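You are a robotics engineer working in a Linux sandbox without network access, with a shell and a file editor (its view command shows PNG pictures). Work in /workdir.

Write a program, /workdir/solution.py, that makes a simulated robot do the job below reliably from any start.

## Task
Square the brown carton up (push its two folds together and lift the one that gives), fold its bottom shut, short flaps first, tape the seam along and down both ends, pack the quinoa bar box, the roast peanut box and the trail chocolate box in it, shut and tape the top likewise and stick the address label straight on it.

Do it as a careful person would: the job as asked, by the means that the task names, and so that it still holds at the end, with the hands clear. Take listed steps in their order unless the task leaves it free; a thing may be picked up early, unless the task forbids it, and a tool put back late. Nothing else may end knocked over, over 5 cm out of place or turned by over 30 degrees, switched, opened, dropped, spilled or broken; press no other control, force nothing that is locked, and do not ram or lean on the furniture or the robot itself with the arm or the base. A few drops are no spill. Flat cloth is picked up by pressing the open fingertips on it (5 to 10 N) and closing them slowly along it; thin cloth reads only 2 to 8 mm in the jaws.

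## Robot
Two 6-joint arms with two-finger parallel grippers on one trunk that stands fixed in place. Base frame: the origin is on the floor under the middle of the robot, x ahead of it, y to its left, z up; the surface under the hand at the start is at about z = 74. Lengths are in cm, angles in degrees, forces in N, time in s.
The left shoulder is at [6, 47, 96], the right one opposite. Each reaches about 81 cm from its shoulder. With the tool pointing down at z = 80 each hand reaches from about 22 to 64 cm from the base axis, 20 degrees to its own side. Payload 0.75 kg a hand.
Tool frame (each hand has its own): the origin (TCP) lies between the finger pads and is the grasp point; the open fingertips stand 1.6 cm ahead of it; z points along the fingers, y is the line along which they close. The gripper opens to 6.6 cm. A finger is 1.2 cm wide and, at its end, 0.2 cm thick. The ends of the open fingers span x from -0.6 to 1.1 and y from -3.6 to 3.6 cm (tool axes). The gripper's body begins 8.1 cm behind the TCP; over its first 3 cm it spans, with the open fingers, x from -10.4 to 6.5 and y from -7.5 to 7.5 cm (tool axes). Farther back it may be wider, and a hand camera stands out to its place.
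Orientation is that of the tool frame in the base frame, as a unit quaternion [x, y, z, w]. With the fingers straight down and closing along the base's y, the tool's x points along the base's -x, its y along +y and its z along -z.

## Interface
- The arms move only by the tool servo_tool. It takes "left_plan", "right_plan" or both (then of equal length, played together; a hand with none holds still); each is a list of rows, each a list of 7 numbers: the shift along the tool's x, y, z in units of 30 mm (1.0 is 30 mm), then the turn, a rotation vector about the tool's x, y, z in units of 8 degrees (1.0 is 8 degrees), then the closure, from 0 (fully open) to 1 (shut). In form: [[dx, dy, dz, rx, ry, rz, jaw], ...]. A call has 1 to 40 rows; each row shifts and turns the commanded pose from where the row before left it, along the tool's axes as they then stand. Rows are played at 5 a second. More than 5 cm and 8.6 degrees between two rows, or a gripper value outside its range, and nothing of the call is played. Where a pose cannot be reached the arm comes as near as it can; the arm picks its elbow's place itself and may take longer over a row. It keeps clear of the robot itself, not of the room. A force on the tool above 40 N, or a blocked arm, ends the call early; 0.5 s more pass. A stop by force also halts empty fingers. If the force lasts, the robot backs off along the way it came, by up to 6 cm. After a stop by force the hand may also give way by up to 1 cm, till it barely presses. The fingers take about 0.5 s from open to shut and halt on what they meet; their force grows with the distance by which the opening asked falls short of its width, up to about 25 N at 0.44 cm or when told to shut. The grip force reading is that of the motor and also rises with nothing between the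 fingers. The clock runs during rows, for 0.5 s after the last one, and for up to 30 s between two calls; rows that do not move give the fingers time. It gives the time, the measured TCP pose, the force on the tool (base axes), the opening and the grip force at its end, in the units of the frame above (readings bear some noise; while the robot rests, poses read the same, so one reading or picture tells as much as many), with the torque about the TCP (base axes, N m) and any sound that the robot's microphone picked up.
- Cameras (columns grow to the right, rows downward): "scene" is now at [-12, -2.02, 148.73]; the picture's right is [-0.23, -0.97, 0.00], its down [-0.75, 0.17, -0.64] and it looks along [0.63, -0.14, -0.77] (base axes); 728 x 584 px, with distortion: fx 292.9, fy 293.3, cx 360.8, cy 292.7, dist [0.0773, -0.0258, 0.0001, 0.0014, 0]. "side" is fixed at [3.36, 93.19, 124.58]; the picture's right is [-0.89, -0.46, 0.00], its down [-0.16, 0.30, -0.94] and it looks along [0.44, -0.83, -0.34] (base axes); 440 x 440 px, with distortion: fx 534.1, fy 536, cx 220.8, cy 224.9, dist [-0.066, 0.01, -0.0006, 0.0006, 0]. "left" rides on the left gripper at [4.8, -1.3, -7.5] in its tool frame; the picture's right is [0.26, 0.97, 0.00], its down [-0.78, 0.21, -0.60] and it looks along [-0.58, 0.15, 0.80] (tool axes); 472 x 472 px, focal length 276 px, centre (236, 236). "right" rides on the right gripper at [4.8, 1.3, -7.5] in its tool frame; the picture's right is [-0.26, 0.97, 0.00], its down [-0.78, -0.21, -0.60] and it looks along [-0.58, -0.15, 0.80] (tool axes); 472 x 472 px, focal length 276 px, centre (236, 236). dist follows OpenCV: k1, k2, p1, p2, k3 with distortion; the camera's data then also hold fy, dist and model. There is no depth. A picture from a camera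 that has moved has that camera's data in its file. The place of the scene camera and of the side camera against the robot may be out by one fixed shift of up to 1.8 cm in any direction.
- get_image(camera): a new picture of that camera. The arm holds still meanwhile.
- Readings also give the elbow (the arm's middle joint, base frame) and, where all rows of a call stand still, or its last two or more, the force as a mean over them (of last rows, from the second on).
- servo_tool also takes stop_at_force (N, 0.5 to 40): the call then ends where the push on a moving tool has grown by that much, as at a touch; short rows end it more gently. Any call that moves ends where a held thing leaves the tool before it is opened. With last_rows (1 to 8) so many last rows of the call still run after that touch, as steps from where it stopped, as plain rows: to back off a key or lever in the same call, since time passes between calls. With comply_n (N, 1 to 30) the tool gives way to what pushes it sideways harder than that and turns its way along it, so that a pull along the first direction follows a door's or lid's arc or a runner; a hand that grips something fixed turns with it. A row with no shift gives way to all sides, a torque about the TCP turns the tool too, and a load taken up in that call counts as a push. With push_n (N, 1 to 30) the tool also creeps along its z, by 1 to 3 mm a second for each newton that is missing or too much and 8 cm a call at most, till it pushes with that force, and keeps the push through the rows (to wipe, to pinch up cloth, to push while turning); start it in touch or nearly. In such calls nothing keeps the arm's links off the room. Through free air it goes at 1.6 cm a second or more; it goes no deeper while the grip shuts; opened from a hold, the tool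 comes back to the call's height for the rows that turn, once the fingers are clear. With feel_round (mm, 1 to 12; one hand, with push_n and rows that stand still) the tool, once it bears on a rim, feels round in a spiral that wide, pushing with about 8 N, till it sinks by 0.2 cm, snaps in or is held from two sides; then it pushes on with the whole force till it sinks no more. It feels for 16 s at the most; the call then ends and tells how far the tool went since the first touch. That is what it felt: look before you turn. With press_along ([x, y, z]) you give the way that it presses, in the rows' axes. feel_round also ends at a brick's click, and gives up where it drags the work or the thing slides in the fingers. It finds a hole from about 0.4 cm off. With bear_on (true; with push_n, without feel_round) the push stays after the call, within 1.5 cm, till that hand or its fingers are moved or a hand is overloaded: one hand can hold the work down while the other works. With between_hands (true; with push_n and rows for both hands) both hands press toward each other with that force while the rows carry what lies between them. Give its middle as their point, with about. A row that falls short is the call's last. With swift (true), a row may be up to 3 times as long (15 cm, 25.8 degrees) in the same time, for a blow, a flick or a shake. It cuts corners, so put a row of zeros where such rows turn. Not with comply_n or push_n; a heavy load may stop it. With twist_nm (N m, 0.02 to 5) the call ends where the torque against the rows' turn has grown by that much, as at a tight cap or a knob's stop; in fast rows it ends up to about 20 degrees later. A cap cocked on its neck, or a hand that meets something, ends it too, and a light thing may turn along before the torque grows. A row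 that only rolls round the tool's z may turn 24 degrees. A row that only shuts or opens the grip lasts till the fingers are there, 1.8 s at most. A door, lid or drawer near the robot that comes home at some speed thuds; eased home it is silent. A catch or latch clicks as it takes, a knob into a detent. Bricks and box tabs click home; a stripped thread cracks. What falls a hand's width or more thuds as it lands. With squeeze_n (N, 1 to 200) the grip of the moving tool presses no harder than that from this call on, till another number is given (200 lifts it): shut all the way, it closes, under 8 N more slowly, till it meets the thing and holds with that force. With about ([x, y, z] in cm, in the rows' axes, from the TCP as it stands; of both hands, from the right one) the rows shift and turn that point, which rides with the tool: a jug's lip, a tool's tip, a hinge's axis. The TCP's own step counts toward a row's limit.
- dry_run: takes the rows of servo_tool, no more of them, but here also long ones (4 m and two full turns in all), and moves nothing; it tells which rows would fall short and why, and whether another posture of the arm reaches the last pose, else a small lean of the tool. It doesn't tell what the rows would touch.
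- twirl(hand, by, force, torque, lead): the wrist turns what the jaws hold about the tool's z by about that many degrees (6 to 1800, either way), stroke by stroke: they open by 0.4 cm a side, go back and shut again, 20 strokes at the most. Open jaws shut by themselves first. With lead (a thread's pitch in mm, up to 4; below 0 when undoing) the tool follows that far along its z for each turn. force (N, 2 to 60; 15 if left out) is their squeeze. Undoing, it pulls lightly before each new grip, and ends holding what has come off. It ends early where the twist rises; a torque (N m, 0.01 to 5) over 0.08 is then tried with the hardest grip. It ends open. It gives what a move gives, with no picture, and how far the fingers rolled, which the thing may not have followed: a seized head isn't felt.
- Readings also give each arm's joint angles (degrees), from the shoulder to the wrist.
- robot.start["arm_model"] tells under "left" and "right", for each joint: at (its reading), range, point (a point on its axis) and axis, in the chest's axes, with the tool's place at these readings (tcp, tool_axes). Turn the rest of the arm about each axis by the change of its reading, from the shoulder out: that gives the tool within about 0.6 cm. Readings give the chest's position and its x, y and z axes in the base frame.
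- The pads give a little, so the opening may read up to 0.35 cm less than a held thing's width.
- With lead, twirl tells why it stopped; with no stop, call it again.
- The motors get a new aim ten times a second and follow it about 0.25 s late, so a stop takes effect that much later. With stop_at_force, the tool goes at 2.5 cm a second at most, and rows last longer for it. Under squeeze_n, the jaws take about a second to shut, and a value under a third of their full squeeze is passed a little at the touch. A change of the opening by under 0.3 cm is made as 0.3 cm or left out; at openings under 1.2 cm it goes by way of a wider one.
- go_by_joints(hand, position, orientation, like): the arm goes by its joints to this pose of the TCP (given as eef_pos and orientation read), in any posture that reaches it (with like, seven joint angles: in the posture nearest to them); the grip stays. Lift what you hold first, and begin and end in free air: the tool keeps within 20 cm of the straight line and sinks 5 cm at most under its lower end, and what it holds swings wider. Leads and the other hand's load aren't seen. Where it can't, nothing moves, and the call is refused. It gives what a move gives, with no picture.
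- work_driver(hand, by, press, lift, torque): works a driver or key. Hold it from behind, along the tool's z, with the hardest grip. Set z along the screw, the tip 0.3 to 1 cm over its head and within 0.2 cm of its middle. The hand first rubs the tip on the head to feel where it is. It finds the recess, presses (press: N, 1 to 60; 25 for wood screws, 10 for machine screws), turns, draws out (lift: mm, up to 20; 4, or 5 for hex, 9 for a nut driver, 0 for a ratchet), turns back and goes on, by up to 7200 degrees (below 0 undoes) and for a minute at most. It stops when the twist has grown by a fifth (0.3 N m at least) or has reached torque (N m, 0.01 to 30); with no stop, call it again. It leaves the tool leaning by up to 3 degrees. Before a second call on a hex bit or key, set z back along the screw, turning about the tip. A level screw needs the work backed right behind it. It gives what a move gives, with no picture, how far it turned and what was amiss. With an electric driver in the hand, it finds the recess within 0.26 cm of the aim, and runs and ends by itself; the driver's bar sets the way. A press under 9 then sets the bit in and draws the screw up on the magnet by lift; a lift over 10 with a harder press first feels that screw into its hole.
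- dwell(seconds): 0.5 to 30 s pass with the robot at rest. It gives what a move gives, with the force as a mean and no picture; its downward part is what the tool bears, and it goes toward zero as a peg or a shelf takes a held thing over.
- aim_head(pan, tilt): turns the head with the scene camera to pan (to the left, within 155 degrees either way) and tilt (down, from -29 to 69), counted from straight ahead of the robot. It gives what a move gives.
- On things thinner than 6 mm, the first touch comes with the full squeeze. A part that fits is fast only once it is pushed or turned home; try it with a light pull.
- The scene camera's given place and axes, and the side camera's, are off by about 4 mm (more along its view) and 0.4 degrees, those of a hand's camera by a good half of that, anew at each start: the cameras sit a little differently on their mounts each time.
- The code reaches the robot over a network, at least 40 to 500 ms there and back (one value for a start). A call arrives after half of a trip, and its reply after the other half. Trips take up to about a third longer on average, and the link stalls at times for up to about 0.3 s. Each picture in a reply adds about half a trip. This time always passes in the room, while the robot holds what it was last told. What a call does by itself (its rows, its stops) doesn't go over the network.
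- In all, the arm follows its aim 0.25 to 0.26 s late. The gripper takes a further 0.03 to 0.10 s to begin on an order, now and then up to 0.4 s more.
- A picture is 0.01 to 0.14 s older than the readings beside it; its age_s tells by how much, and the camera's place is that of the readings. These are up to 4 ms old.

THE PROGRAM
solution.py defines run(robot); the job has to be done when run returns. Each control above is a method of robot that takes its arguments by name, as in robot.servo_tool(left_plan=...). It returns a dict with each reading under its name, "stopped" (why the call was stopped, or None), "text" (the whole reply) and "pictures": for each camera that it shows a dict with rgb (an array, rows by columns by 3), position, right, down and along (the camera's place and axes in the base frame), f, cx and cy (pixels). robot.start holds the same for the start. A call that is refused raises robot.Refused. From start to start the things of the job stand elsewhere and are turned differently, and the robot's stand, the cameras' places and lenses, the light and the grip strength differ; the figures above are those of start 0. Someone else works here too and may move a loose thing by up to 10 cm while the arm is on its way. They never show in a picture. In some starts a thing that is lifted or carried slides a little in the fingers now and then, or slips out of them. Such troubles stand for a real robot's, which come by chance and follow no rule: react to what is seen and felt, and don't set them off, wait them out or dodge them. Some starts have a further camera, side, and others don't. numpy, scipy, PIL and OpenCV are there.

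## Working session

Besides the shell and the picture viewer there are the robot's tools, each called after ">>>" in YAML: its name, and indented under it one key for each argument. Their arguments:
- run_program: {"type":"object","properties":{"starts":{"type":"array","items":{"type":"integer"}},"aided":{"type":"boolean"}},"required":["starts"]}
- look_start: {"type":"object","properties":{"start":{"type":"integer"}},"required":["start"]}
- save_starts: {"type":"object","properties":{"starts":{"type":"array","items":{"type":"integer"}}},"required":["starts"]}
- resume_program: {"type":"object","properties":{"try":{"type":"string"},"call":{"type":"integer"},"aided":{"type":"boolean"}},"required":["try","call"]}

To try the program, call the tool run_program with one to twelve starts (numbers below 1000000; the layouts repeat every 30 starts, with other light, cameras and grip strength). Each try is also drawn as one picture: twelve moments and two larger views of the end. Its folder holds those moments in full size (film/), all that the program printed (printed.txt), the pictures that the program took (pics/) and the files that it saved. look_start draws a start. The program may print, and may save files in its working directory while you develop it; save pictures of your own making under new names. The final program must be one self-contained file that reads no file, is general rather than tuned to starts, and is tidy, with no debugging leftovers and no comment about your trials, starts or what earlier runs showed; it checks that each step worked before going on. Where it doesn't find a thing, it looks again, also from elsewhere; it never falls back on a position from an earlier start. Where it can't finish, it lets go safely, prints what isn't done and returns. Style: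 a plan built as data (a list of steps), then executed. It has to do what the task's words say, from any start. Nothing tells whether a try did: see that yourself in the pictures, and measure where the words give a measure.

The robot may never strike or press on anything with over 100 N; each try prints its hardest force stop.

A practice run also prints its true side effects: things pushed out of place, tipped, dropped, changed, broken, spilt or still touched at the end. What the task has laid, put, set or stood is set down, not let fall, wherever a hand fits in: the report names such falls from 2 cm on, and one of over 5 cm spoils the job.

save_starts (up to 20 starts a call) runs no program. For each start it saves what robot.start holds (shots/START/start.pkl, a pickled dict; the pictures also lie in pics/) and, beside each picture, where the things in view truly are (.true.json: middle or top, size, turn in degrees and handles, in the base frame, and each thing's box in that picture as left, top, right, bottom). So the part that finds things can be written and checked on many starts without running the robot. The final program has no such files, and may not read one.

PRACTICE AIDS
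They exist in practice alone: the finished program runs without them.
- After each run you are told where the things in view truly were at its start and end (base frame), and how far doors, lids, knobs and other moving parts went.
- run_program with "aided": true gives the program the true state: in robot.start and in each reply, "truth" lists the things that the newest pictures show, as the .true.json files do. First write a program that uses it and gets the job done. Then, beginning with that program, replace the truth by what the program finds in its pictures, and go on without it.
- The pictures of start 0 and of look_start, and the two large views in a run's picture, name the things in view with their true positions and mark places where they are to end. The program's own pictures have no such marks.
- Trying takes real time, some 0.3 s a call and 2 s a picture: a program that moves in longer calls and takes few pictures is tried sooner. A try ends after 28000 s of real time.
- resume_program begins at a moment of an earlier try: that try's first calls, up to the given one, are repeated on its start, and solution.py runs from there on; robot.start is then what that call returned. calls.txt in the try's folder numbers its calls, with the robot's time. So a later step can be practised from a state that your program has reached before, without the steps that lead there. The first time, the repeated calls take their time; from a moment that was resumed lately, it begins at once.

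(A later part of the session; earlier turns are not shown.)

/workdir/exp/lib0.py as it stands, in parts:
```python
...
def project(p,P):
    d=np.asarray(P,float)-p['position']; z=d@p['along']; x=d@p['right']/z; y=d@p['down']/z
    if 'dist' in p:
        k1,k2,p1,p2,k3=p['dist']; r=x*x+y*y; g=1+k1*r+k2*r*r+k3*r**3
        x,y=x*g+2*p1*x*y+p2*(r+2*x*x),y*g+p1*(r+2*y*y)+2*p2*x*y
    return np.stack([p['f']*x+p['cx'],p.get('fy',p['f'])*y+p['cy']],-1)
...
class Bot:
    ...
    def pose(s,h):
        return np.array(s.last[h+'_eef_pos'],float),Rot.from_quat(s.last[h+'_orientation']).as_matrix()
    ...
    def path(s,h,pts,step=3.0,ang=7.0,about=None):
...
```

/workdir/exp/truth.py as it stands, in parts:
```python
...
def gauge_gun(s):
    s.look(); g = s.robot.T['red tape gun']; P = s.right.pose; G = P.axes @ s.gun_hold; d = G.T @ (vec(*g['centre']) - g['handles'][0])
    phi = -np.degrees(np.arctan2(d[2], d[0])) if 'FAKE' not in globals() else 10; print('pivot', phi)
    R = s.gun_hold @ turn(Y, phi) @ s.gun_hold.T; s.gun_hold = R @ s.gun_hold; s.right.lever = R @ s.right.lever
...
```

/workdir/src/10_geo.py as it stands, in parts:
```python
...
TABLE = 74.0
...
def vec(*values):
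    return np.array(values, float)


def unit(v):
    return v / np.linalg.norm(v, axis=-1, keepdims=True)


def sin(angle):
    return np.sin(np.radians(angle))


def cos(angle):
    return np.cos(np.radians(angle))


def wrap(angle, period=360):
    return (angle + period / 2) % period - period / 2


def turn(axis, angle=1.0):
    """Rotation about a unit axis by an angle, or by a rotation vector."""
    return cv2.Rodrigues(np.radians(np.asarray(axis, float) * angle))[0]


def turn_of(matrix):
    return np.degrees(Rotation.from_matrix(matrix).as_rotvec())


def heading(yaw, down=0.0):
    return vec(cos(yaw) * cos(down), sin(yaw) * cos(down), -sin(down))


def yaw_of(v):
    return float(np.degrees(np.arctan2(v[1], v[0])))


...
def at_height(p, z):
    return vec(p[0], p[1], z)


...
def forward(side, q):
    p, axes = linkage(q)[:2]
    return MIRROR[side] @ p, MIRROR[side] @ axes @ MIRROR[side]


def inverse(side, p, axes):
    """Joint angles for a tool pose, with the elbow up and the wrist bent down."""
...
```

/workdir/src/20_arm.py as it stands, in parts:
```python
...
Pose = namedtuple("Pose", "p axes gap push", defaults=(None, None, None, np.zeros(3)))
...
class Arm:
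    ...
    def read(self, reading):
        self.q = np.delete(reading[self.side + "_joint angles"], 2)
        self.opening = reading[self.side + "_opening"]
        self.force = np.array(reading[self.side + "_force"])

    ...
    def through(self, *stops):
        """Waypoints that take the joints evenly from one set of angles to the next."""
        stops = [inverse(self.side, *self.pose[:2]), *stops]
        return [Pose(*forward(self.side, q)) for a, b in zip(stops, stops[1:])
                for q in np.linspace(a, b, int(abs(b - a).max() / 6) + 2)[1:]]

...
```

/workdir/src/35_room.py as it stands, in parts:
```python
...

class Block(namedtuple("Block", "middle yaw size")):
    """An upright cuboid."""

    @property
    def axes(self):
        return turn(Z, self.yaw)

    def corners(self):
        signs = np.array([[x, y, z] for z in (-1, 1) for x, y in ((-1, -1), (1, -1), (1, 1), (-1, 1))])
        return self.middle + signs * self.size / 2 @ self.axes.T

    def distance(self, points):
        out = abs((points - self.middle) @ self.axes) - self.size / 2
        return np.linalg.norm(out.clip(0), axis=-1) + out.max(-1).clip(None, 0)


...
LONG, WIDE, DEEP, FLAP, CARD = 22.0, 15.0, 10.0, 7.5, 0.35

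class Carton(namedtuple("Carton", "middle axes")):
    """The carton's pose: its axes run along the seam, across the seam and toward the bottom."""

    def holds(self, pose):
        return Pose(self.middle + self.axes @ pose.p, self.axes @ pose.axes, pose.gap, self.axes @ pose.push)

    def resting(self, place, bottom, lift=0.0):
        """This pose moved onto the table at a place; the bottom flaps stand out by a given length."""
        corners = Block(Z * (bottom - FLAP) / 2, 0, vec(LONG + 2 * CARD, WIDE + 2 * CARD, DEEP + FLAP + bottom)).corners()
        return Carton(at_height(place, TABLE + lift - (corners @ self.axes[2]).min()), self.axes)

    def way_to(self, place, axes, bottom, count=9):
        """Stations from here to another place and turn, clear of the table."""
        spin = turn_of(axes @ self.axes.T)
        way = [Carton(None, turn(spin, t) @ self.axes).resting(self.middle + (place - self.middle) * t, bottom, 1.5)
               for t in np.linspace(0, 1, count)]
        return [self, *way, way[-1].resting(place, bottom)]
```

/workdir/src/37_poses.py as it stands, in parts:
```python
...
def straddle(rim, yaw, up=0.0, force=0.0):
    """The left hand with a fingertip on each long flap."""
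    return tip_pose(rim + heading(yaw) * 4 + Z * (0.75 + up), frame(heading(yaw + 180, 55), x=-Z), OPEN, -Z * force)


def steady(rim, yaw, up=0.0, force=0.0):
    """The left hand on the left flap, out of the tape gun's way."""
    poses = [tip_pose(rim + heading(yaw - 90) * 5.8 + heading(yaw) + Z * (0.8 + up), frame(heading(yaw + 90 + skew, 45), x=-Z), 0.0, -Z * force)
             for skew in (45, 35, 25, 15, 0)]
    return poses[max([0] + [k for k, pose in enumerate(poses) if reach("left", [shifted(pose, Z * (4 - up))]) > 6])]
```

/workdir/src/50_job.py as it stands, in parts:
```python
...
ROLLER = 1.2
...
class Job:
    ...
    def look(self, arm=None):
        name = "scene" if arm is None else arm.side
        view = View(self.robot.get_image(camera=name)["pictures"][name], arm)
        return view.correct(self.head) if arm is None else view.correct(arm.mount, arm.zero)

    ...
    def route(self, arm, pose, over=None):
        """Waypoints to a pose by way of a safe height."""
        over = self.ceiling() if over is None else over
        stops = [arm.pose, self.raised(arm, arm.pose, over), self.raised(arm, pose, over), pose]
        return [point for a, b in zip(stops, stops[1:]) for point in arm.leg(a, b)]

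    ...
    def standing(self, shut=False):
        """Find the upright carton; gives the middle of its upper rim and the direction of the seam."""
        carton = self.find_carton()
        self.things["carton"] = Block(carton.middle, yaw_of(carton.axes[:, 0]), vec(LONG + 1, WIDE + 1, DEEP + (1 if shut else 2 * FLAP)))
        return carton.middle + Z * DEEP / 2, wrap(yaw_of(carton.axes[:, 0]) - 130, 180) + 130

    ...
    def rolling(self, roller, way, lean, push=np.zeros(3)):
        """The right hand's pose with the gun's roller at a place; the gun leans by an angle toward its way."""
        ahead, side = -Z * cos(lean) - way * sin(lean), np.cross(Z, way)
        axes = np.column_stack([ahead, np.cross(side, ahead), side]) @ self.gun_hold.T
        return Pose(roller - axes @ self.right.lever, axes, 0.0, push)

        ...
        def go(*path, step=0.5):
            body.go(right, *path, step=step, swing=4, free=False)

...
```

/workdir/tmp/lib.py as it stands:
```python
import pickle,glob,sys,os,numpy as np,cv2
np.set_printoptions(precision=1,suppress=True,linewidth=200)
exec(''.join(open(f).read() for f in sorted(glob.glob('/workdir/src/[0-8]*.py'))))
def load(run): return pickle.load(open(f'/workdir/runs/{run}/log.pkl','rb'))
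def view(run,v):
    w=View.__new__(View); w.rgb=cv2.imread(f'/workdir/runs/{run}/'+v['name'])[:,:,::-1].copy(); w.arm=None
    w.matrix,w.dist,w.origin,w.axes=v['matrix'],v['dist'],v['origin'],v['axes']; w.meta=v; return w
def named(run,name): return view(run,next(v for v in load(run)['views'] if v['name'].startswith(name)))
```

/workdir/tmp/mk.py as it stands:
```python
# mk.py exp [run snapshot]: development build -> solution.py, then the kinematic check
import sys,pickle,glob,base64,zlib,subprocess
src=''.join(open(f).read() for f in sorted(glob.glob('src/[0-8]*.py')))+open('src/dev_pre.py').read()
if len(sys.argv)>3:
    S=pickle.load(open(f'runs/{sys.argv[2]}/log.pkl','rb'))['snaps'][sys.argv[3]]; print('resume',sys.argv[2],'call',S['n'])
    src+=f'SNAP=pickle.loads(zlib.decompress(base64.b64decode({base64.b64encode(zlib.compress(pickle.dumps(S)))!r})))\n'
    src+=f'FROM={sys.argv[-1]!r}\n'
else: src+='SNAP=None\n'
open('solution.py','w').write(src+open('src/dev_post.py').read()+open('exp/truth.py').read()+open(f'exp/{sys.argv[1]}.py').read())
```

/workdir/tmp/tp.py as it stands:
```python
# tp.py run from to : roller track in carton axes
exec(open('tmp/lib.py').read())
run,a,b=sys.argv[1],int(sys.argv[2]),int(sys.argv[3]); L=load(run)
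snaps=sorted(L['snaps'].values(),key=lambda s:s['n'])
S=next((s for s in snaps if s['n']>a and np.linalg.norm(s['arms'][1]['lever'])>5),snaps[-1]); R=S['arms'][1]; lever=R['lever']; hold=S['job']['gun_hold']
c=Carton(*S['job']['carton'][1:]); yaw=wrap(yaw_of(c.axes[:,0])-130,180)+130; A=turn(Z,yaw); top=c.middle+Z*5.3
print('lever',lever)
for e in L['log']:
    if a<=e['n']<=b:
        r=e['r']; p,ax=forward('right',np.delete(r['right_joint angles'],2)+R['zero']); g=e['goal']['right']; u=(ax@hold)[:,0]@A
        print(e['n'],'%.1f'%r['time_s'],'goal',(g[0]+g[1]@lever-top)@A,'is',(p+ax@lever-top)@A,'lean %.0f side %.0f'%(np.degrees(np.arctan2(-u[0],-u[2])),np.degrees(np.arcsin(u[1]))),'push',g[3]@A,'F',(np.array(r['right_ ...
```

```bash
cd /workdir && for r in 047 048 049 050; do echo == $r; python3 tmp/tp.py ${r}_start3 237 275 2>&1 | grep -v "push \[0. 0. 0.\]" | head -22 | sed -E 's/goal \[[^]]*\] //'; done
```

```text
== 047
lever [13.1  3.3 13. ]
240 505.6 is [-12.8   0.   -6.1] lean -28 side 0 push [ 3. -0.  0.] F [-9. -5. -3.] 2.19 
242 506.5 is [-12.7   0.1  -6.1] lean -28 side 0 push [5. 0. 0.] F [-8. -5. -4.] 2.19 
244 508.2 is [-12.6  -0.   -3.4] lean -28 side 0 push [5. 0. 2.] F [-6. -1. -7.] 2.2 
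246 510.1 is [-12.5  -0.1  -0.3] lean -28 side 1 push [5. 0. 2.] F [-5. -2. -6.] 2.2 
248 518.8 is [-2.7 -0.2  1.1] lean 2 side 0 push [ 2.9 -0.  -7.8] F [-0. -4.  2.] 2.21 rip, rip, snap, rip
249 519.8 is [-2.6 -0.2  1.1] lean 3 side 0 push [ 3. -0. -8.] F [-1. -4.  4.] 2.2 
251 525.9 is [-2.5 -0.2  1.1] lean 3 side 0 push [ 3. -0. -8.] F [-1. -4.  3.] 2.2 
253 529.8 is [ 4.8 -0.3  1.2] lean 17 side -0 push [ 3. -0. -8.] F [-2.  3.  2.] 2.19 rip, rip
255 534.3 is [12.9  0.3 -0.1] lean 33 side 1 push [ 2.  0. -7.] F [-3.  4. -6.] 2.19 rip, rip
257 541.4 is [12.1 -0.3 -5.9] lean 59 side 1 push [-5. -0. -2.] F [ 3. -0. -3.] 2.19 
259 543.3 is [12.  -0.3 -5.9] lean 49 side 1 push [-4. -0.  0.] F [ 7. -6. -4.] 2.19 
261 545.1 is [12.1 -0.3 -5.8] lean 40 side 1 push [-4. -0.  0.] F [ 7. -6. -4.] 2.19 
263 546.6 is [12.8 -0.4 -5.4] lean 30 side 0 push [-4. -0.  0.] F [ 5. -5. -2.] 2.19 
== 048
lever [13.1  3.3 13. ]
242 507.5 is [-11.4   0.   -6.6] lean -29 side 1 push [ 9. -0.  0.] F [-8. -1. -3.] 2.34 
243 508.9 is [-11.3  -0.3  -4.3] lean -29 side 1 push [ 9. -0.  2.] F [-5. -0. -7.] 2.34 
244 510.2 is [-11.3  -0.3  -2.3] lean -29 side 1 push [ 9. -0.  2.] F [-7. -3. -6.] 2.35 rip
245 511.6 is [-11.3  -0.4  -0.2] lean -29 side 1 push [ 9. -0.  2.] F [-5. -0. -7.] 2.35 rip
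247 513.1 is [-11.3  -0.2  -0.2] lean -25 side 1 push [ 7.9  0.  -2.3] F [-8. -8. -2.] 2.35 
248 515.1 is [-11.1   0.1  -0.3] lean -17 side 2 push [ 5.7  0.  -5.9] F [-7. -7. -3.] 2.35 
249 517.1 is [-11.3   0.6  -0.5] lean -8 side 2 push [ 2.  0. -8.] F [-6. -6. -2.] 2.33 
250 518.9 is [-11.3   0.9  -0.7] lean -3 side 2 push [ 3. -0. -9.] F [-8. -6. -1.] 2.32 
251 520.9 is [-10.9   1.1  -0.7] lean 3 side 2 push [ 3. -0. -9.] F [-9. -7. -3.] 2.35 
252 522.8 is [-10.6   1.5  -0.7] lean 9 side 3 push [ 3. -0. -9.] F [-12.  -6.  -4.] 2.37 
253 524.9 is [-2.3 -0.3  1. ] lean 6 side 0 push [ 3. -0. -9.] F [-0. -4.  4.] 2.2 rip
254 531.8 is [-2.3 -0.2  1. ] lean 6 side 0 push [ 3. -0. -9.] F [-0. -5.  3.] 2.2 
256 537.4 is [ 4.7 -0.3  1.1] lean 19 side 0 push [ 3. -0. -9.] F [-2.  4.  2.] 2.19 rip, rip, rip
257 542.1 is [ 9.8 -0.1  1. ] lean 35 side 0 push [ 3. -0. -9.] F [-4.  4.  2.] 2.19 rip, rip, rip
258 544.7 is [13.2  0.3 -0.5] lean 40 side 1 push [ 2.  0. -9.] F [-4.  5. -5.] 2.19 
259 546.6 is [12.   0.1 -0.5] lean 49 side 2 push [-2.8  0.  -8.8] F [-3.  5. -4.] 2.19 
260 548.4 is [11.9 -0.2 -0.7] lean 55 side 2 push [-6.8 -0.  -6.2] F [-1.  5. -4.] 2.2 
261 549.8 is [11.4 -0.4 -0.5] lean 60 side 2 push [-9.  0. -2.] F [-1.  5. -5.] 2.27 rip
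262 551.1 is [11.3 -0.4 -2.3] lean 61 side 2 push [-9.  0. -2.] F [ 4. -0. -2.] 2.27 rip
263 552.5 is [11.3 -0.4 -4.3] lean 61 side 2 push [-9.  0. -2.] F [ 5.  0. -2.] 2.27 
264 553.9 is [11.3 -0.4 -6.3] lean 61 side 2 push [-9.  0. -2.] F [ 4. -1. -2.] 2.27 
== 049
lever [13.1  3.3 13. ]
266 555.6 is [10.6 -0.5 -4.7] lean 61 side 3 push [-13.  -0.   0.] F [ 6. -1. -7.] 2.37 
267 557.1 is [10.6 -0.5 -2.7] lean 61 side 3 push [-13.  -0.   0.] F [ 5. -1. -7.] 2.37 rip
268 558.3 is [10.6 -0.6 -3. ] lean 61 side 3 push [-13.  -0.   0.] F [ 7. -1. -2.] 2.36 
269 559.4 is [10.6 -0.6 -4.1] lean 61 side 3 push [-13.  -0.   0.] F [ 7. -0. -2.] 2.36 
270 560.7 is [10.6 -0.7 -5. ] lean 61 side 2 push [-13.  -0.   0.] F [ 7. -0. -2.] 2.36 
271 561.9 is [10.6 -0.7 -6. ] lean 61 side 3 push [-13.  -0.   0.] F [ 8. -1. -1.] 2.36 
272 563.0 is [10.5 -0.7 -7.1] lean 61 side 2 push [-13.  -0.   0.] F [ 5.  1. -2.] 2.36 
274 565.5 is [10.6 -0.4 -3.9] lean 61 side 3 push [-10.  -0.   0.] F [ 5. -4. -6.] 2.36 
275 568.3 is [10.3 -0.4 -3.8] lean 51 side 3 push [-9.  0.  0.] F [ 7. -6. -3.] 2.36 
== 050
lever [13.   3.3 13.1]
238 505.6 is [-12.8   0.1  -5.6] lean -25 side 0 push [ 5.  0. -0.] F [-9. -5. -3.] 2.19 
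242 517.4 is [-10.7  -0.2   1.1] lean -1 side -0 push [  0.   0. -12.] F [-2. -2. 12.] 2.19 rip
244 522.3 is [-2.1 -0.1  1.1] lean 6 side 0 push [  3.  -0. -12.] F [-2. -4.  7.] 2.19 rip, rip
246 529.4 is [-1.9 -0.1  1.2] lean 6 side -0 push [  3.  -0. -12.] F [-1. -3.  7.] 2.19 rip
247 538.0 is [8.4 0.  0.9] lean 34 side 0 push [  2.1  -0.  -12. ] F [-3.  3.  4.] 2.22 rip, rip, rip, rip
248 540.8 is [11.   0.1  0.7] lean 42 side 0 push [  1.   0. -11.] F [-4.  4.  1.] 2.23 rip
250 545.2 is [ 8.9 -0.4  1.1] lean 64 side 3 push [-10.  -0.  -0.] F [-5.  5. -2.] 2.19 
252 548.7 is [ 6.5 -0.8 -0.6] lean 68 side 4 push [-14.   0.  -0.] F [-0. -1.  1.] 2.37 rip
```

```bash
cd /workdir && cat > tmp/q.py <<'E'
exec(open('tmp/lib.py').read())
ims=[]
def rect(w,o,a,b,ra,rb):
    u,v=np.meshgrid(np.arange(*ra,0.04),np.arange(rb[1],rb[0],-0.04)); P=o+u[...,None]*a+v[...,None]*b
    m=w.project(P).astype(np.float32); im=cv2.remap(w.rgb,m[...,0],m[...,1],cv2.INTER_CUBIC)[:,:,::-1].copy()
    for x in range(ra[0],ra[1]):
        for y in range(rb[0],rb[1]): cv2.circle(im,(int((x-ra[0])/.04),int((rb[1]-y)/.04)),2 if x==0 or y==0 else 1,(255,0,0),-1)
    return im
w=named('066_start0','293r'); c=Carton(*w.meta['world']['carton'][1:]); yaw=wrap(yaw_of(c.axes[:,0])-130,180)+130; t=heading(yaw); s=heading(yaw+90); top=c.middle+5.3*Z
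ims.append(rect(w,top-t*11.35,s,Z,(-9,9),(-14,4)))
ims.append(rect(named('066_start0','290s'),top,t,s,(-13,13),(-9,9)))
cv2.imwrite('tmp/t.png',np.hstack(ims))
E
python3 tmp/q.py
cat > exp/h3.py <<'E'
def dev(s):
    body, left, right = s.body, s.left, s.right
    rim, yaw = s.standing(); way, side, top = heading(yaw), heading(yaw + 90), rim + 0.85 * Z
    def roll(along, up, force=0.0, tilt=0, off=0, steer=0, lean=10):
        P = s.rolling(vec(0, 0, 0), way, lean); R = turn(Z, steer) @ turn(way, tilt)
        return Pose(top + way * along + side * off + Z * (up + ROLLER + 2.6 * abs(sin(tilt))) + R @ P.p, R @ P.axes, 0.0, -Z * force)
    body.go(left, *s.route(left, straddle(rim, yaw, 6), rim[2] + 7))
    body.go(left, straddle(rim, yaw, 3.5, 4), straddle(rim, yaw, 0, 10), straddle(rim, yaw, 0, 24), step=0.7)
    body.go(right, *right.through(inverse("right", *roll(-13.8, 3, lean=-25)[:2]))); s.gauge_gun()
    def trial(c, force, span=0.8, **k):
        body.go(right, roll(c - span, 0.8, **k), step=1.0); body.sounds.clear()
        body.go(right, roll(c - span, 0, **k), roll(c - span, 0, force, **k), roll(c + span, 0, force, **k), step=0.4, free=False)
        s.look(); g = s.robot.T['red tape gun']; P = right.pose; d = P.axes.T @ (vec(*g['centre']) - g['handles'][0]); h = ' '.join(body.sounds).strip()
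        print(s.robot.n, c, force, k, (P.p + P.axes @ right.lever - top) @ turn(Z, yaw), 'Fz', right.force[2], 'tilt', g['tilt'], 'ang %.1f' % np.degrees(np.arctan2(d[0], d[2])), h)
        body.go(right, roll(c + span, 0, **k), roll(c + span, 0.8, **k), free=False)
        return 'rip' in h
    def cell(c, *trials):
        for f, k in (*trials, (12, {})):
            if trial(c, f, **k): break
    cell(-9.8, *[(f, {}) for f in (3, 4.5, 6, 7.5, 9, 10.5)])
    cell(-7.8, *[(f, dict(tilt=5)) for f in (5, 7, 9, 12, 15)])
    cell(-5.8, *[(f, dict(tilt=-5)) for f in (5, 7, 9, 12, 15)])
    cell(-3.8, *[(f, dict(span=0)) for f in (4, 6, 8, 10)])
    body.go(right, roll(-3.8, 0), roll(-3.8, 0, 8), free=False)
    body.go(left, straddle(rim, yaw), straddle(rim, yaw, 3), steady(rim, yaw, 3), steady(rim, yaw), steady(rim, yaw, 0, 22), step=1.0, free=False)
    body.go(right, roll(-3.8, 0), roll(-3.8, 1), free=False)
    cell(-1.8, *[(f, {}) for f in (4.5, 6, 7.5, 9, 10.5, 12, 15, 18)])
    cell(0.2, *[(12, dict(off=o)) for o in (2.4, 1.8, 1.3, 0.8, 0.4)])
    cell(2.2, *[(12, dict(steer=o)) for o in (24, 16, 10, 5)])
    cell(4.2, *[(f, dict(lean=30)) for f in (5, 7, 9, 12)])
    cell(6.2, *[(12, dict(off=-o, lean=30)) for o in (1.8, 1.3, 0.8, 0.4, 0)])
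E
sed -i 's/(\*trials, (12, {}))/(*trials, (12, dict(lean=max(10, 14 + 2.5 * c))))/' exp/h3.py; python3 tmp/mk.py h3 066_start0 tape_4.2 && python3 tmp/fake.py 0 2>&1 | tail -3
```

```text
resume 066_start0 call 242
 kinematics ok
    {}
```

View /workdir/tmp/t.png

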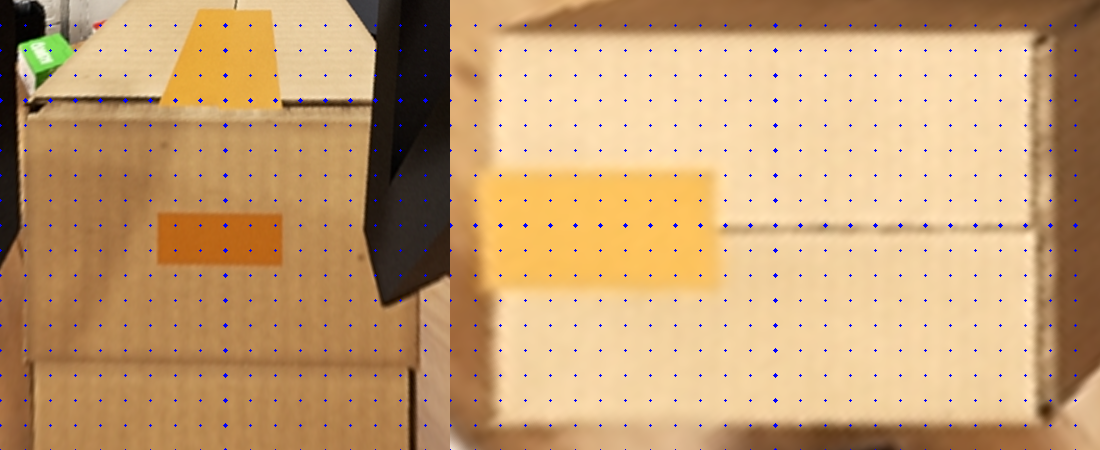

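>>> resume_program:
  try: "066_start0"
  call: 242
  aided: true

```text
start 0: the program ran to its end; ended at 696 s after 96 calls; force stops 0; side effects: parcel gun is still touched; parcel back bottom is still touched; picture: runs/067_start0/film.png
truly, at the start (base frame, cm): brown carton middle [43.7, -30.6, 74.2], turned -99.0 degrees; quinoa bar box middle [35.8, -8.7, 75.9], turned -24.0 degrees; brown carton inside top [39.3, -29.9, 81.8], turned -99.0 degrees; roast peanut box middle [36.1, 1.1, 76.0], turned 1.0 degrees; trail chocolate box middle [47.6, -3.7, 75.5], turned -84.0 degrees; address label middle [59.8, -2.3, 81.5], turned -124.0 degrees; brown carton left bottom flap middle [35.9, -25.8, 74.8], turned to 0.0 degrees (shut 90.0, open 0.0); brown carton front bottom flap middle [35.0, -29.2, 74.2], turned to 0.0 degrees (shut 90.0, open 0.0); brown carton left wall middle [44.3, -27.1, 74.8], turned to 2.0 degrees (shut 90.0, open 0.0); brown carton back bottom flap middle [32.7, -44.0, 75.1], turned to 0.0 degrees (shut 90.0, open 0.0); brown carton back wall middle [41.4, -45.4, 75.1], turned to 178.0 degrees (shut 90.0, open 0.0); brown carton left top flap middle [52.7, -28.4, 74.8], turned to 0.0 degrees (shut 90.0, open 0.0); brown carton front top flap middle [52.5, -31.9, 74.2], turned to 0.0 degrees (shut 90.0, open 0.0); brown carton back top flap middle [50.2, -46.7, 75.1], turned to 0.0 degrees (shut 90.0, open 0.0)
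truly, at the end (base frame, cm): brown carton middle [31.2, -19.7, 86.6], turned -46.0 degrees; quinoa bar box middle [40.7, 17.8, 75.9], turned -90.0 degrees; brown carton inside top [36.7, -14.4, 91.1], turned -46.0 degrees; roast peanut box middle [31.3, 17.8, 76.0], turned -90.0 degrees; trail chocolate box middle [50.2, 18.0, 75.5], turned -90.0 degrees; address label middle [59.8, -2.3, 81.5], turned -124.0 degrees; brown carton back bottom flap middle [39.3, -11.5, 91.7], turned to 90.4 degrees (shut 90.0, open 0.0); brown carton back wall middle [42.1, -8.8, 86.6], turned to 89.2 degrees (shut 90.0, open 0.0); red tape gun middle [30.1, -6.6, 108.8], turned -50.0 degrees; brown carton left bottom flap middle [31.6, -8.9, 91.3], turned to 90.7 degrees (shut 90.0, open 0.0); brown carton front bottom flap middle [34.0, -17.0, 91.7], turned to 90.3 degrees (shut 90.0, open 0.0); brown carton left wall middle [28.8, -6.3, 86.6], turned to 90.8 degrees (shut 90.0, open 0.0); brown carton back top flap middle [41.9, -9.0, 77.8], turned to 4.0 degrees (shut 90.0, open 0.0); brown carton left top flap middle [28.8, -6.3, 78.1], turned to 0.0 degrees (shut 90.0, open 0.0); brown carton front top flap middle [31.2, -19.8, 77.8], turned to -1.3 degrees (shut 90.0, open 0.0); label feeder middle [62.0, -3.7, 77.7], turned -124.0 degrees
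truly, parts that move: brown carton left bottom flap turns from 90 (shut) to 0 (open) degrees: 0 at the start, 0 to 90.7 on the way, 90.7 at the end; brown carton front bottom flap turns from 90 (shut) to 0 (open) degrees: 0 at the start, 0 to 90.4 on the way, 90.3 at the end; brown carton left wall turns from 90 (shut) to 0 (open) degrees: 2 at the start, 2 to 90.9 on the way, 90.8 at the end; brown carton back bottom flap turns from 90 (shut) to 0 (open) degrees: 0 at the start, 0 to 90.4 on the way, 90.4 at the end; brown carton back wall turns from 90 (shut) to 0 (open) degrees: 178 at the start, 89.1 to 178 on the way, 89.2 at the end; brown carton left top flap turns from 90 (shut) to 0 (open) degrees: 0 at the start, 0 to 0 on the way, 0 at the end; brown carton front top flap turns from 90 (shut) to 0 (open) degrees: 0 at the start, -1.3 to 2.7 on the way, -1.3 at the end; brown carton back top flap turns from 90 (shut) to 0 (open) degrees: 0 at the start, 0 to 4.1 on the way, 4 at the end
pivot 9.60798554224213
250 -9.8 3 {} [-9.  0.  1.] Fz -1.9 tilt 90 ang 41.6 rip
254 -7.8 5 {'tilt': 5} [-7.3  0.4  1.1] Fz 1.3 tilt 85 ang 42.4 rip
258 -5.8 5 {'tilt': -5} [-5.5  0.3  1.1] Fz 2.5 tilt 94 ang 42.4 rip
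262 -3.8 4 {} [-3.8 -0.1  1.1] Fz 1.9 tilt 90 ang 41.7 rip
269 -1.8 4.5 {} [-1.5  0.3  1. ] Fz -3.3 tilt 89 ang 42.2 rip
273 0.2 12 {'off': 2.4} [-0.1  2.4  1. ] Fz 6.2 tilt 89 ang 42.6 
277 0.2 12 {'off': 1.8} [-0.1  1.8  1. ] Fz 5.9 tilt 89 ang 42.9 
281 0.2 12 {'off': 1.3} [-0.1  1.3  1. ] Fz 7.0 tilt 89 ang 42.9 
285 0.2 12 {'off': 0.8} [-0.1  0.7  1. ] Fz 5.8 tilt 89 ang 42.5 
289 0.2 12 {'off': 0.4} [-0.1  0.6  0.9] Fz 5.8 tilt 89 ang 42.5 
293 0.2 12 {'lean': 14.5} [-0.2  0.1  1. ] Fz 5.0 tilt 89 ang 42.6 rip
297 2.2 12 {'steer': 24} [ 1.6 -0.2  1. ] Fz 7.4 tilt 88 ang 43.7 
301 2.2 12 {'steer': 16} [2.  0.  0.9] Fz 6.8 tilt 88 ang 43.8 
305 2.2 12 {'steer': 10} [ 2.2 -0.   0.9] Fz 6.5 tilt 87 ang 44.7 
309 2.2 12 {'steer': 5} [2.1 0.  0.9] Fz 4.3 tilt 87 ang 44.7 
313 2.2 12 {'lean': 19.5} [2.2 0.1 0.9] Fz 5.0 tilt 87 ang 44.9 
317 4.2 5 {'lean': 30} [4.7 0.2 0.8] Fz -3.1 tilt 87 ang 44.7 
321 4.2 7 {'lean': 30} [4.6 0.2 0.9] Fz -3.0 tilt 87 ang 44.6 
325 4.2 9 {'lean': 30} [4.2 0.2 0.9] Fz 0.5 tilt 87 ang 44.9 
329 4.2 12 {'lean': 30} [4.1 0.3 0.8] Fz 2.2 tilt 87 ang 44.8 
333 4.2 12 {'lean': 24.5} [3.9 0.1 0.9] Fz 2.8 tilt 87 ang 45.0 
337 6.2 12 {'off': -1.8, 'lean': 30} [ 5.8 -1.7  0.8] Fz 3.0 tilt 87 ang 45.0 snap, rip
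end at call 338
```

```bash
cd /workdir && cat > tmp/rl.py <<'E'
# true roller place in the true carton's axes at each picture
exec(open('tmp/lib.py').read())
np.set_printoptions(precision=2)
for run in sys.argv[1:]:
    L=load(run); print(run); last=0
    for v in L['views']:
        g=v['truth'].get('red tape gun'); c=v['truth'].get('brown carton'); n=int(v['name'][:3])
        if not g or not c or not 2<v['gap']['right']<3: continue
        p,ax=forward('right',v['q']['right']); m=vec(*g['centre']); d=m-g['handles'][0]
        w=unit(np.cross(d,-ax[:,1])); u=turn(w,-np.degrees(np.arctan2(1.75,9.4)))@unit(d); r=m+14.15*u-5.05*np.cross(w,u)
        yaw=wrap(c['yaw']-130,180)+130; A=turn(Z,yaw); ins=v['truth'].get('inside'); mid=at_height(ins['top'],c['centre'][2]+5.3) if ins else None
        if mid is None: continue
        print(v['name'],(r-mid)@A,' '.join(e['r'].get('heard') or '' for e in L['log'] if last<e['n']<n).strip()); last=n
E
python3 tmp/rl.py 067_start0 066_start0 047_start3 054_start3 051_start3| awk '/start/{printf "\n%s\n",$0;next}{printf "%s | ",$0}'
```

```text
067_start0
269s.png [-0.76  0.61  1.17] rip   rip   rip   rip      rip | 273s.png [0.76 2.98 1.14]  | 277s.png [0.87 2.67 1.16]  | 281s.png [0.75 2.12 1.15]  | 285s.png [0.44 1.52 1.13]  | 289s.png [0.66 1.4  1.13]  | 293s.png [0.42 0.98 1.1 ] rip | 297s.png [2.13 0.99 1.14]  | 301s.png [2.71 1.33 1.18]  | 305s.png [2.84 1.55 1.19]  | 309s.png [2.78 1.58 1.18]  | 337s.png [6.27 0.02 1.15] snap, rip | 
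066_start0
243s.png [-68.94  29.44  22.36]  | 247s.png [-14.14  -3.05   3.41]  | 251sup.png [-13.68   0.59  -2.29] rip | 256sover.png [-9.55  0.78  1.27]  | 258scorner.png [-9.5   0.79  1.09] snap, rip | 261stop.png [-2.93  1.31  1.06] rip, rip rip, rip | 267sedge.png [12.88  1.97 -0.33] snap | 273sround.png [13.06  1.32 -1.11]  | 275sdown.png [13.66  5.15 -6.24]  | 277scut.png [16.35  4.23 -4.76]  | 283staped.png [-68.99  28.83  24.03]  | 500s.png [-71.63   9.88  28.75]  | 505s.png [-13.88  -3.83   3.64]  | 509sup.png [-12.54   0.21  -1.25]  | 514sover.png [-9.41  0.61  1.84]  | 516scorner.png [-9.44  0.8   1.12]  | 519stop.png [-2.72  1.03  1.17]  | 525sedge.png [13.1   4.14  0.4 ]  | 531sround.png [13.86  3.3  -0.67]  | 533sdown.png [12.7   3.48 -4.61]  | 535scut.png [16.26  4.17 -4.65]  | 540staped.png [-71.69  -2.23  29.84]  | 
047_start3
232s.png [-46.37  14.41  25.62]  | 235sheld.png [-46.43  14.3   25.68]  | 237s.png [-15.23  -3.77   4.14]  | 239sover.png [-14.47  -0.35  -5.14]  | 241swall3.png [-12.95  -0.45  -5.96]  | 243swall5.png [-12.88  -0.36  -5.96]  | 245swallmid.png [-12.81  -0.33  -3.23]  | 247swallup.png [-12.99  -0.53  -0.34]  | 250stop0.png [-2.13 -0.4   1.18] rip, rip, snap, rip | 252saside.png [-2.13 -0.41  1.18]  | 254stop1.png [ 5.02 -0.09  1.2 ] rip, rip | 256sedge.png [13.11  0.71 -0.11] rip, rip | 258sdown.png [12.35  0.03 -6.12]  | 260sl50.png [12.21 -0.14 -6.08]  | 262sl40.png [12.56  0.09 -5.99]  | 264sl30.png [12.98 -0.08 -5.5 ]  | 266soff.png [17.16  0.04 -5.56]  | 270send.png [ 0.51 -0.19  5.98] snap | 
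054_start3

051_start3
232s.png [-46.37  14.41  25.62]  | 236s.png [-15.06  -3.75   4.33]  | 246sup.png [-12.85  -0.1   -1.02] rip rip | 248scorner.png [-10.36  -0.2    1.19] rip | 250stop.png [-1.78 -0.08  1.11] rip, rip | 254sedge.png [10.43  0.37  1.09] rip rip, rip, rip, rip, rip rip | 256sround.png [13.    0.28 -1.48]  | 258sdown.png [12.19 -0.14 -6.02] rip, rip | 260scut.png [15.48  0.18 -4.49] snap | 265staped.png [-46.75  14.01  26.37]  | 
```

```bash
cd /workdir && cp -r src src_067 && cat > src/40_see.py <<'E'


# ---------------------------------------------------------------- fitting models to pictures

def sample(image, pixels):
    flat = pixels.reshape(-1, pixels.shape[-2], 2).astype(np.float32)
    return cv2.remap(image, flat, None, cv2.INTER_LINEAR).reshape(pixels.shape[:-1] + image.shape[2:])


def blur(image, sigma):
    return cv2.GaussianBlur(image.astype(np.float32), (0, 0), sigma)


def climb(score, x, steps, halvings=3):
    """The nearest summit of a score, sought one coordinate at a time."""
    best = score(x)
    for scale in 0.5 ** np.arange(halvings + 1):
        for _ in range(8):
            before = best
            for step in np.diag(steps)[np.flatnonzero(steps)] * scale:
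                for trial in (x + step, x - step):
                    if (value := score(trial)) > best:
                        best, x = value, trial
                        break
            if best == before:
                break
    return best, x


def edge_field(rgb):
    """Each pixel's edge, as two harmonics of its direction; dense texture counts for little."""
    light = np.log(blur(rgb, 0.6) + 12)
    light = np.dstack([light.mean(2), 2 * (light[..., 0] - light[..., 1]), light[..., 1] - light[..., 2]])
    slope = cv2.Scharr(light, -1, 1, 0) + 1j * cv2.Scharr(light, -1, 0, 1)
    tensor = ((slope / 32) ** 2).sum(2) + 1e-12
    strength, direction = np.sqrt(abs(tensor)), tensor / abs(tensor)
    strength = strength / (blur(strength, 1.5) + 0.02)
    return np.dstack([part(strength * direction ** k) for k in (1, 2) for part in (np.real, np.imag)])


def visible_edges(view, panels):
    """Points on the edges of parallelograms that the view can see, and the harmonics of each point's edge."""
    sides = np.roll(panels, -1, 1) - panels
    shares = (np.arange(8) + 0.5)[:, None] / 8
    points = (panels[:, :, None] + sides[:, :, None] * shares).reshape(-1, 3)
    steps = np.repeat(sides.reshape(-1, 3), len(shares), 0) / len(shares)
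    to_local = np.linalg.inv(np.stack([sides[:, 0], sides[:, 1], unit(np.cross(sides[:, 0], sides[:, 1]))], 1))
    ends, eye = (points - panels[:, :1]) @ to_local, (view.origin - panels[:, :1]) @ to_local
    hits = ends + (eye - ends) * (ends[..., 2:] / (ends[..., 2:] - eye[..., 2:]))
    hidden = ((ends[..., 2] * np.sign(eye[..., 2]) < -0.45) & (abs(hits[..., :2] - 0.5) < 0.5).all(2)).any(0)
    points, steps = points[~hidden], steps[~hidden]
    across = (view.project(points + steps / 2) - view.project(points - steps / 2)) @ [1j, -1]
    direction = (across / abs(across)) ** 2
    return points, np.stack([part(abs(across) * direction ** k) / 2 for k in (1, 2) for part in (np.real, np.imag)], 1)


def edge_score(view, field, panels, doubt):
    points, harmonics = visible_edges(view, panels)
    return (sample(field, view.project(points)) * harmonics).sum() - doubt * 2 * np.hypot(*harmonics.T[:2]).sum()


def fit_carton(view, guesses, radius, turns):
    """The carton that best explains the view's edges, sought round some guesses; and the share of its edges seen."""
    field = edge_field(view.rgb)
    coarse, fine = 2.5 * (blur(field, 2) - blur(field, 7)), 1.4 * (blur(field, 0.8) - blur(field, 5))
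    shifts = np.array([(x, y, 0) for x, y in product(np.arange(-radius, radius + 1), repeat=2) if np.hypot(x, y) <= radius])
    leads = []
    for guess, angle in product(guesses, turns):
        guess = guess._replace(axes=turn(Z, angle) @ guess.axes).resting(guess.middle)
        points, harmonics = visible_edges(view, guess.panels())
        scores = (sample(coarse, view.project(points + shifts[:, None])) * harmonics).sum((1, 2))
        leads.append((scores.max() - 0.3 * np.hypot(*harmonics.T[:2]).sum(), guess.resting(guess.middle + shifts[scores.argmax()])))

    def refine(lead):
        def carton(x):
            return Carton(None, turn(Z, x[2]) @ lead.axes, x[3], x[4:]).resting(x)

        def score(x, scale=fine):
            return edge_score(view, scale, carton(x).panels(), 0.2) - 1e3 * (x[3] < 1)

        loose = np.repeat([lead.axes[2, 2] > 0.7, lead.axes[2, 2] < -0.7], 4)
        steps = np.r_[0.4, 0.4, 2, 2, 0 * loose]
        x = climb(partial(score, scale=coarse), np.r_[lead.middle[:2], 0, lead.wall, lead.flaps], steps, 0)[1]
        for _ in range(2):
            x = climb(score, x, steps / 2, 1)[1]
            for k in 4 + np.flatnonzero(loose):
                x = max((np.r_[x[:k], angle, x[k + 1:]] for angle in (x[k], *range(-72, 91, 3))), key=score)
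        best, x = climb(score, x, np.r_[steps[:4] / 2, 2 * loose], 2)
        return best, carton(x)

    best, found = max((refine(lead) for _, lead in sorted(leads, key=lambda lead: -lead[0])[:3]), key=lambda fit: fit[0])
    return found, 0.2 / (1 - best / edge_score(view, fine, found.panels(), 0))
E
python3 - <<'E'
s=open('/workdir/src/35_room.py').read()
i=s.index('class Carton')
s=s[:i]+'''class Carton(namedtuple("Carton", "middle axes wall flaps", defaults=(90, np.zeros(8)))):
    """The carton: its axes run along the seam, across the seam and toward the bottom.

    wall is the angle between its walls, 90 when square.  flaps are the angles by which the flaps are folded in:
    two long and two short ones at the bottom, then the same at the top.
    """

    def holds(self, pose):
        return Pose(self.middle + self.axes @ pose.p, self.axes @ pose.axes, pose.gap, self.axes @ pose.push)

    def panels(self):
        """The corners of the outer faces of its walls and flaps."""
        long, short = X * LONG / 2, heading(self.wall) * WIDE / 2
        halves, middles = np.array([long, -long, short, -short] * 2), np.array([-short, short, long, -long] * 2)
        out, up = unit(np.cross(halves, Z)), np.repeat([Z, -Z], 4, 0)
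        angles = np.reshape(self.flaps, (8, 1))
        along, normals = up * cos(angles) - out * sin(angles), out * cos(angles) + up * sin(angles)
        centres = np.r_[middles[:4] + out[:4] * CARD, middles + up * DEEP / 2 + along * FLAP / 2 + normals * CARD]
        spans = np.stack([np.r_[halves[:4] + 0.2 * unit(halves[:4]), halves - 0.1 * unit(halves)],
                          np.r_[up[:4] * DEEP / 2, along * FLAP / 2]], 1)
        return self.middle + (centres[:, None] + SQUARE @ spans) @ self.axes.T

    def resting(self, place, lift=0.0):
        """The carton moved onto the table at a place."""
        lowest = self._replace(middle=np.zeros(3)).panels()[..., 2].min()
        return self._replace(middle=at_height(place, TABLE + lift - lowest))

    def way_to(self, place, axes):
        """Stations from here to another place and turn, clear of the table."""
        spin = turn_of(axes @ self.axes.T)
        way = [self._replace(axes=turn(spin, t) @ self.axes).resting(self.middle + (place - self.middle) * t, 1.5)
               for t in np.linspace(0, 1, 9)]
        return [self, *way, way[-1].resting(place)]
'''
s=s.replace('class Block(','SQUARE = np.array([[-1, -1], [1, -1], [1, 1], [-1, 1]])\n\n\nclass Block(').replace("for x, y in ((-1, -1), (1, -1), (1, 1), (-1, 1))]","for x, y in SQUARE]")
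open('/workdir/src/35_room.py','w').write(s)
E
cat > tmp/data.py <<'E'
# labelled scene pictures of the carton with the hands withdrawn
exec(open('tmp/lib.py').read())
out=[]
for run in sorted(os.listdir('runs')):
    try: L=load(run); L['views']
    except Exception: continue
    S=sorted(L.get('snaps',{}).values(),key=lambda s:s['n']); T=dict(S[0]['T']) if S and S[0]['n']<=int(L['views'][0]['name'][:3]) else {}
    for v in L['views']:
        if 'truth' not in v or 'q' not in v or 'world' not in v: continue
        T.update(v['truth']); F=v['truth']
        if v['side'] or 'brown carton' not in F or not os.path.exists(f"runs/{run}/{v['name']}"): continue
        if forward('left',v['q']['left'])[0][1]<38 or forward('right',v['q']['right'])[0][1]>-56 or not v['world']['head'].any(): continue
        c=F['brown carton']; wall=next((F[k]['now'] if k!='back wall' else 180-F[k]['now'] for k in ('left wall','right wall','back wall') if k in F),None)
        if wall is None: continue
        Lx=heading(c['yaw']); z=c['centre'][2]
        if z<75: W=Z
        elif abs(z-86.6)<0.2 and c['tilt']==90: W=np.cross(Z,Lx)
        elif abs(z-79.2)<0.2 and c['tilt']==90: W=np.cross(-Z,Lx)
        elif abs(z-85.4)<0.3 and 'quarter' in v['name']: A=v['world']['carton'][2]; Lx=Z*np.sign(A[2,0]); W=A[:,1]
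        else: continue
        flaps=[T.get(f'{s} {e} flap',{}).get('now',np.nan) for e in ('bottom','top') for s in ('front','back','right','left')]
        fresh=[f'{s} {e} flap' in F for e in ('bottom','top') for s in ('front','back','right','left')]
        if z<75 or z>86.3: flaps[4:]=[0]*4
        else: flaps[:4]=[90]*4
        k=(tuple(c['centre']+W*(7.5*sin(wall)+0.175)+Lx*7.5*cos(wall)),np.column_stack([Lx,W,np.cross(Lx,W)]),wall,np.array(flaps))
        if out and out[-1][0][4:]==run[4:] and np.linalg.norm(vec(*k[0])-out[-1][2][0])<0.5 and abs(k[2]-out[-1][2][2])<3 and np.nanmax(abs(k[3]-out[-1][2][3]))<8: continue
        out.append((run,{a:b for a,b in v.items() if a!='world'},k,fresh))
pickle.dump(out,open('tmp/cartons.pkl','wb'))
for i,(run,v,k,f) in enumerate(out): print(i,run,v['name'],vec(*k[0]),k[1][2].round(),k[2],k[3])
E
python3 tmp/data.py | awk '{printf "%s %s %s | ",$1,$2,$3}'; python3 tmp/data.py | tail -12
```

```text
0 026_start3 125srest.png | 1 052_start3 310srest.png | 2 052_start3 328spacked.png | 3 052_start3 353spacked.png | 4 053_start3 357spacked.png | 5 053_start3 386srest.png | 6 058_start0 029s.png | 7 058_start0 075s.png | 8 058_start0 082s.png | 9 058_start1 029s.png | 10 058_start1 081s.png | 11 058_start1 104srest.png | 12 058_start7 075s.png | 13 058_start7 098srest.png | 14 059_start0 029s.png | 15 059_start0 078s.png | 16 059_start0 088s.png | 17 059_start0 108s.png | 18 064_start0 121sopen.png | 19 064_start0 136srest.png | 20 064_start0 147s.png | 21 064_start0 194sfolded.png | 22 066_start0 491sfolded.png | 23 066_start0 546sgun.png | 24 066_start0 551s.png | 25 066_start0 579sdone.png | 14 059_start0 029s.png [ 42.5 -38.   74.6] [-0.  1.  0.] 2.0 [ 0.  0. nan  0.  0.  0.  0.  0.]
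15 059_start0 078s.png [ 36.6 -24.7  74.6] [-0.  1.  0.] 2.0 [0.1 0.  nan 0.  0.  0.  0.  0. ]
16 059_start0 088s.png [ 35.8 -23.6  74.6] [-0.  1.  0.] 2.0 [0.1 0.  nan 0.  0.  0.  0.  0. ]
17 059_start0 108s.png [ 35.2 -23.3  74.6] [-0.  1.  0.] 2.0 [0.1 0.  nan 0.  0.  0.  0.  0. ]
18 064_start0 121sopen.png [ 35.3 -22.5  77.3] [-0.  1.  0.] 23.2 [ 0.1  0.  -0.   0.   0.   0.   0.   0. ]
19 064_start0 136srest.png [ 35.1 -15.5  81.9] [-0.  1.  0.] 92.2 [ 0.1  0.  -0.   0.   0.   0.   0.   0. ]
20 064_start0 147s.png [ 37.7 -13.9  86.6] [-0. -0.  1.] 88.5 [ 0.1  0.  -0.   0.   0.   0.   0.   0. ]
21 064_start0 194sfolded.png [ 37.4 -13.1  86.6] [-0. -0.  1.] 87.4 [ -1.4   0.   88.7 138.7   0.    0.    0.    0. ]
22 066_start0 491sfolded.png [ 31.4 -19.1  79.2] [-0. -0. -1.] 88.0 [90.  90.  90.  90.  51.4 12.2 90.  89.2]
23 066_start0 546sgun.png [ 32.8 -19.3  79.2] [-0. -0. -1.] 88.1 [ 90.   90.   90.   90.   53.  -67.1 104.9  89.2]
24 066_start0 551s.png [ 32.8 -19.3  79.2] [-0. -0. -1.] 88.1 [ 90.   90.   90.   90.   53.  -38.5  85.8  89.2]
25 066_start0 579sdone.png [ 30.  -20.5  79.2] [-0. -0. -1.] 88.1 [ 90.   90.   90.   90.   52.4 -42.9  85.8  89.1]
```

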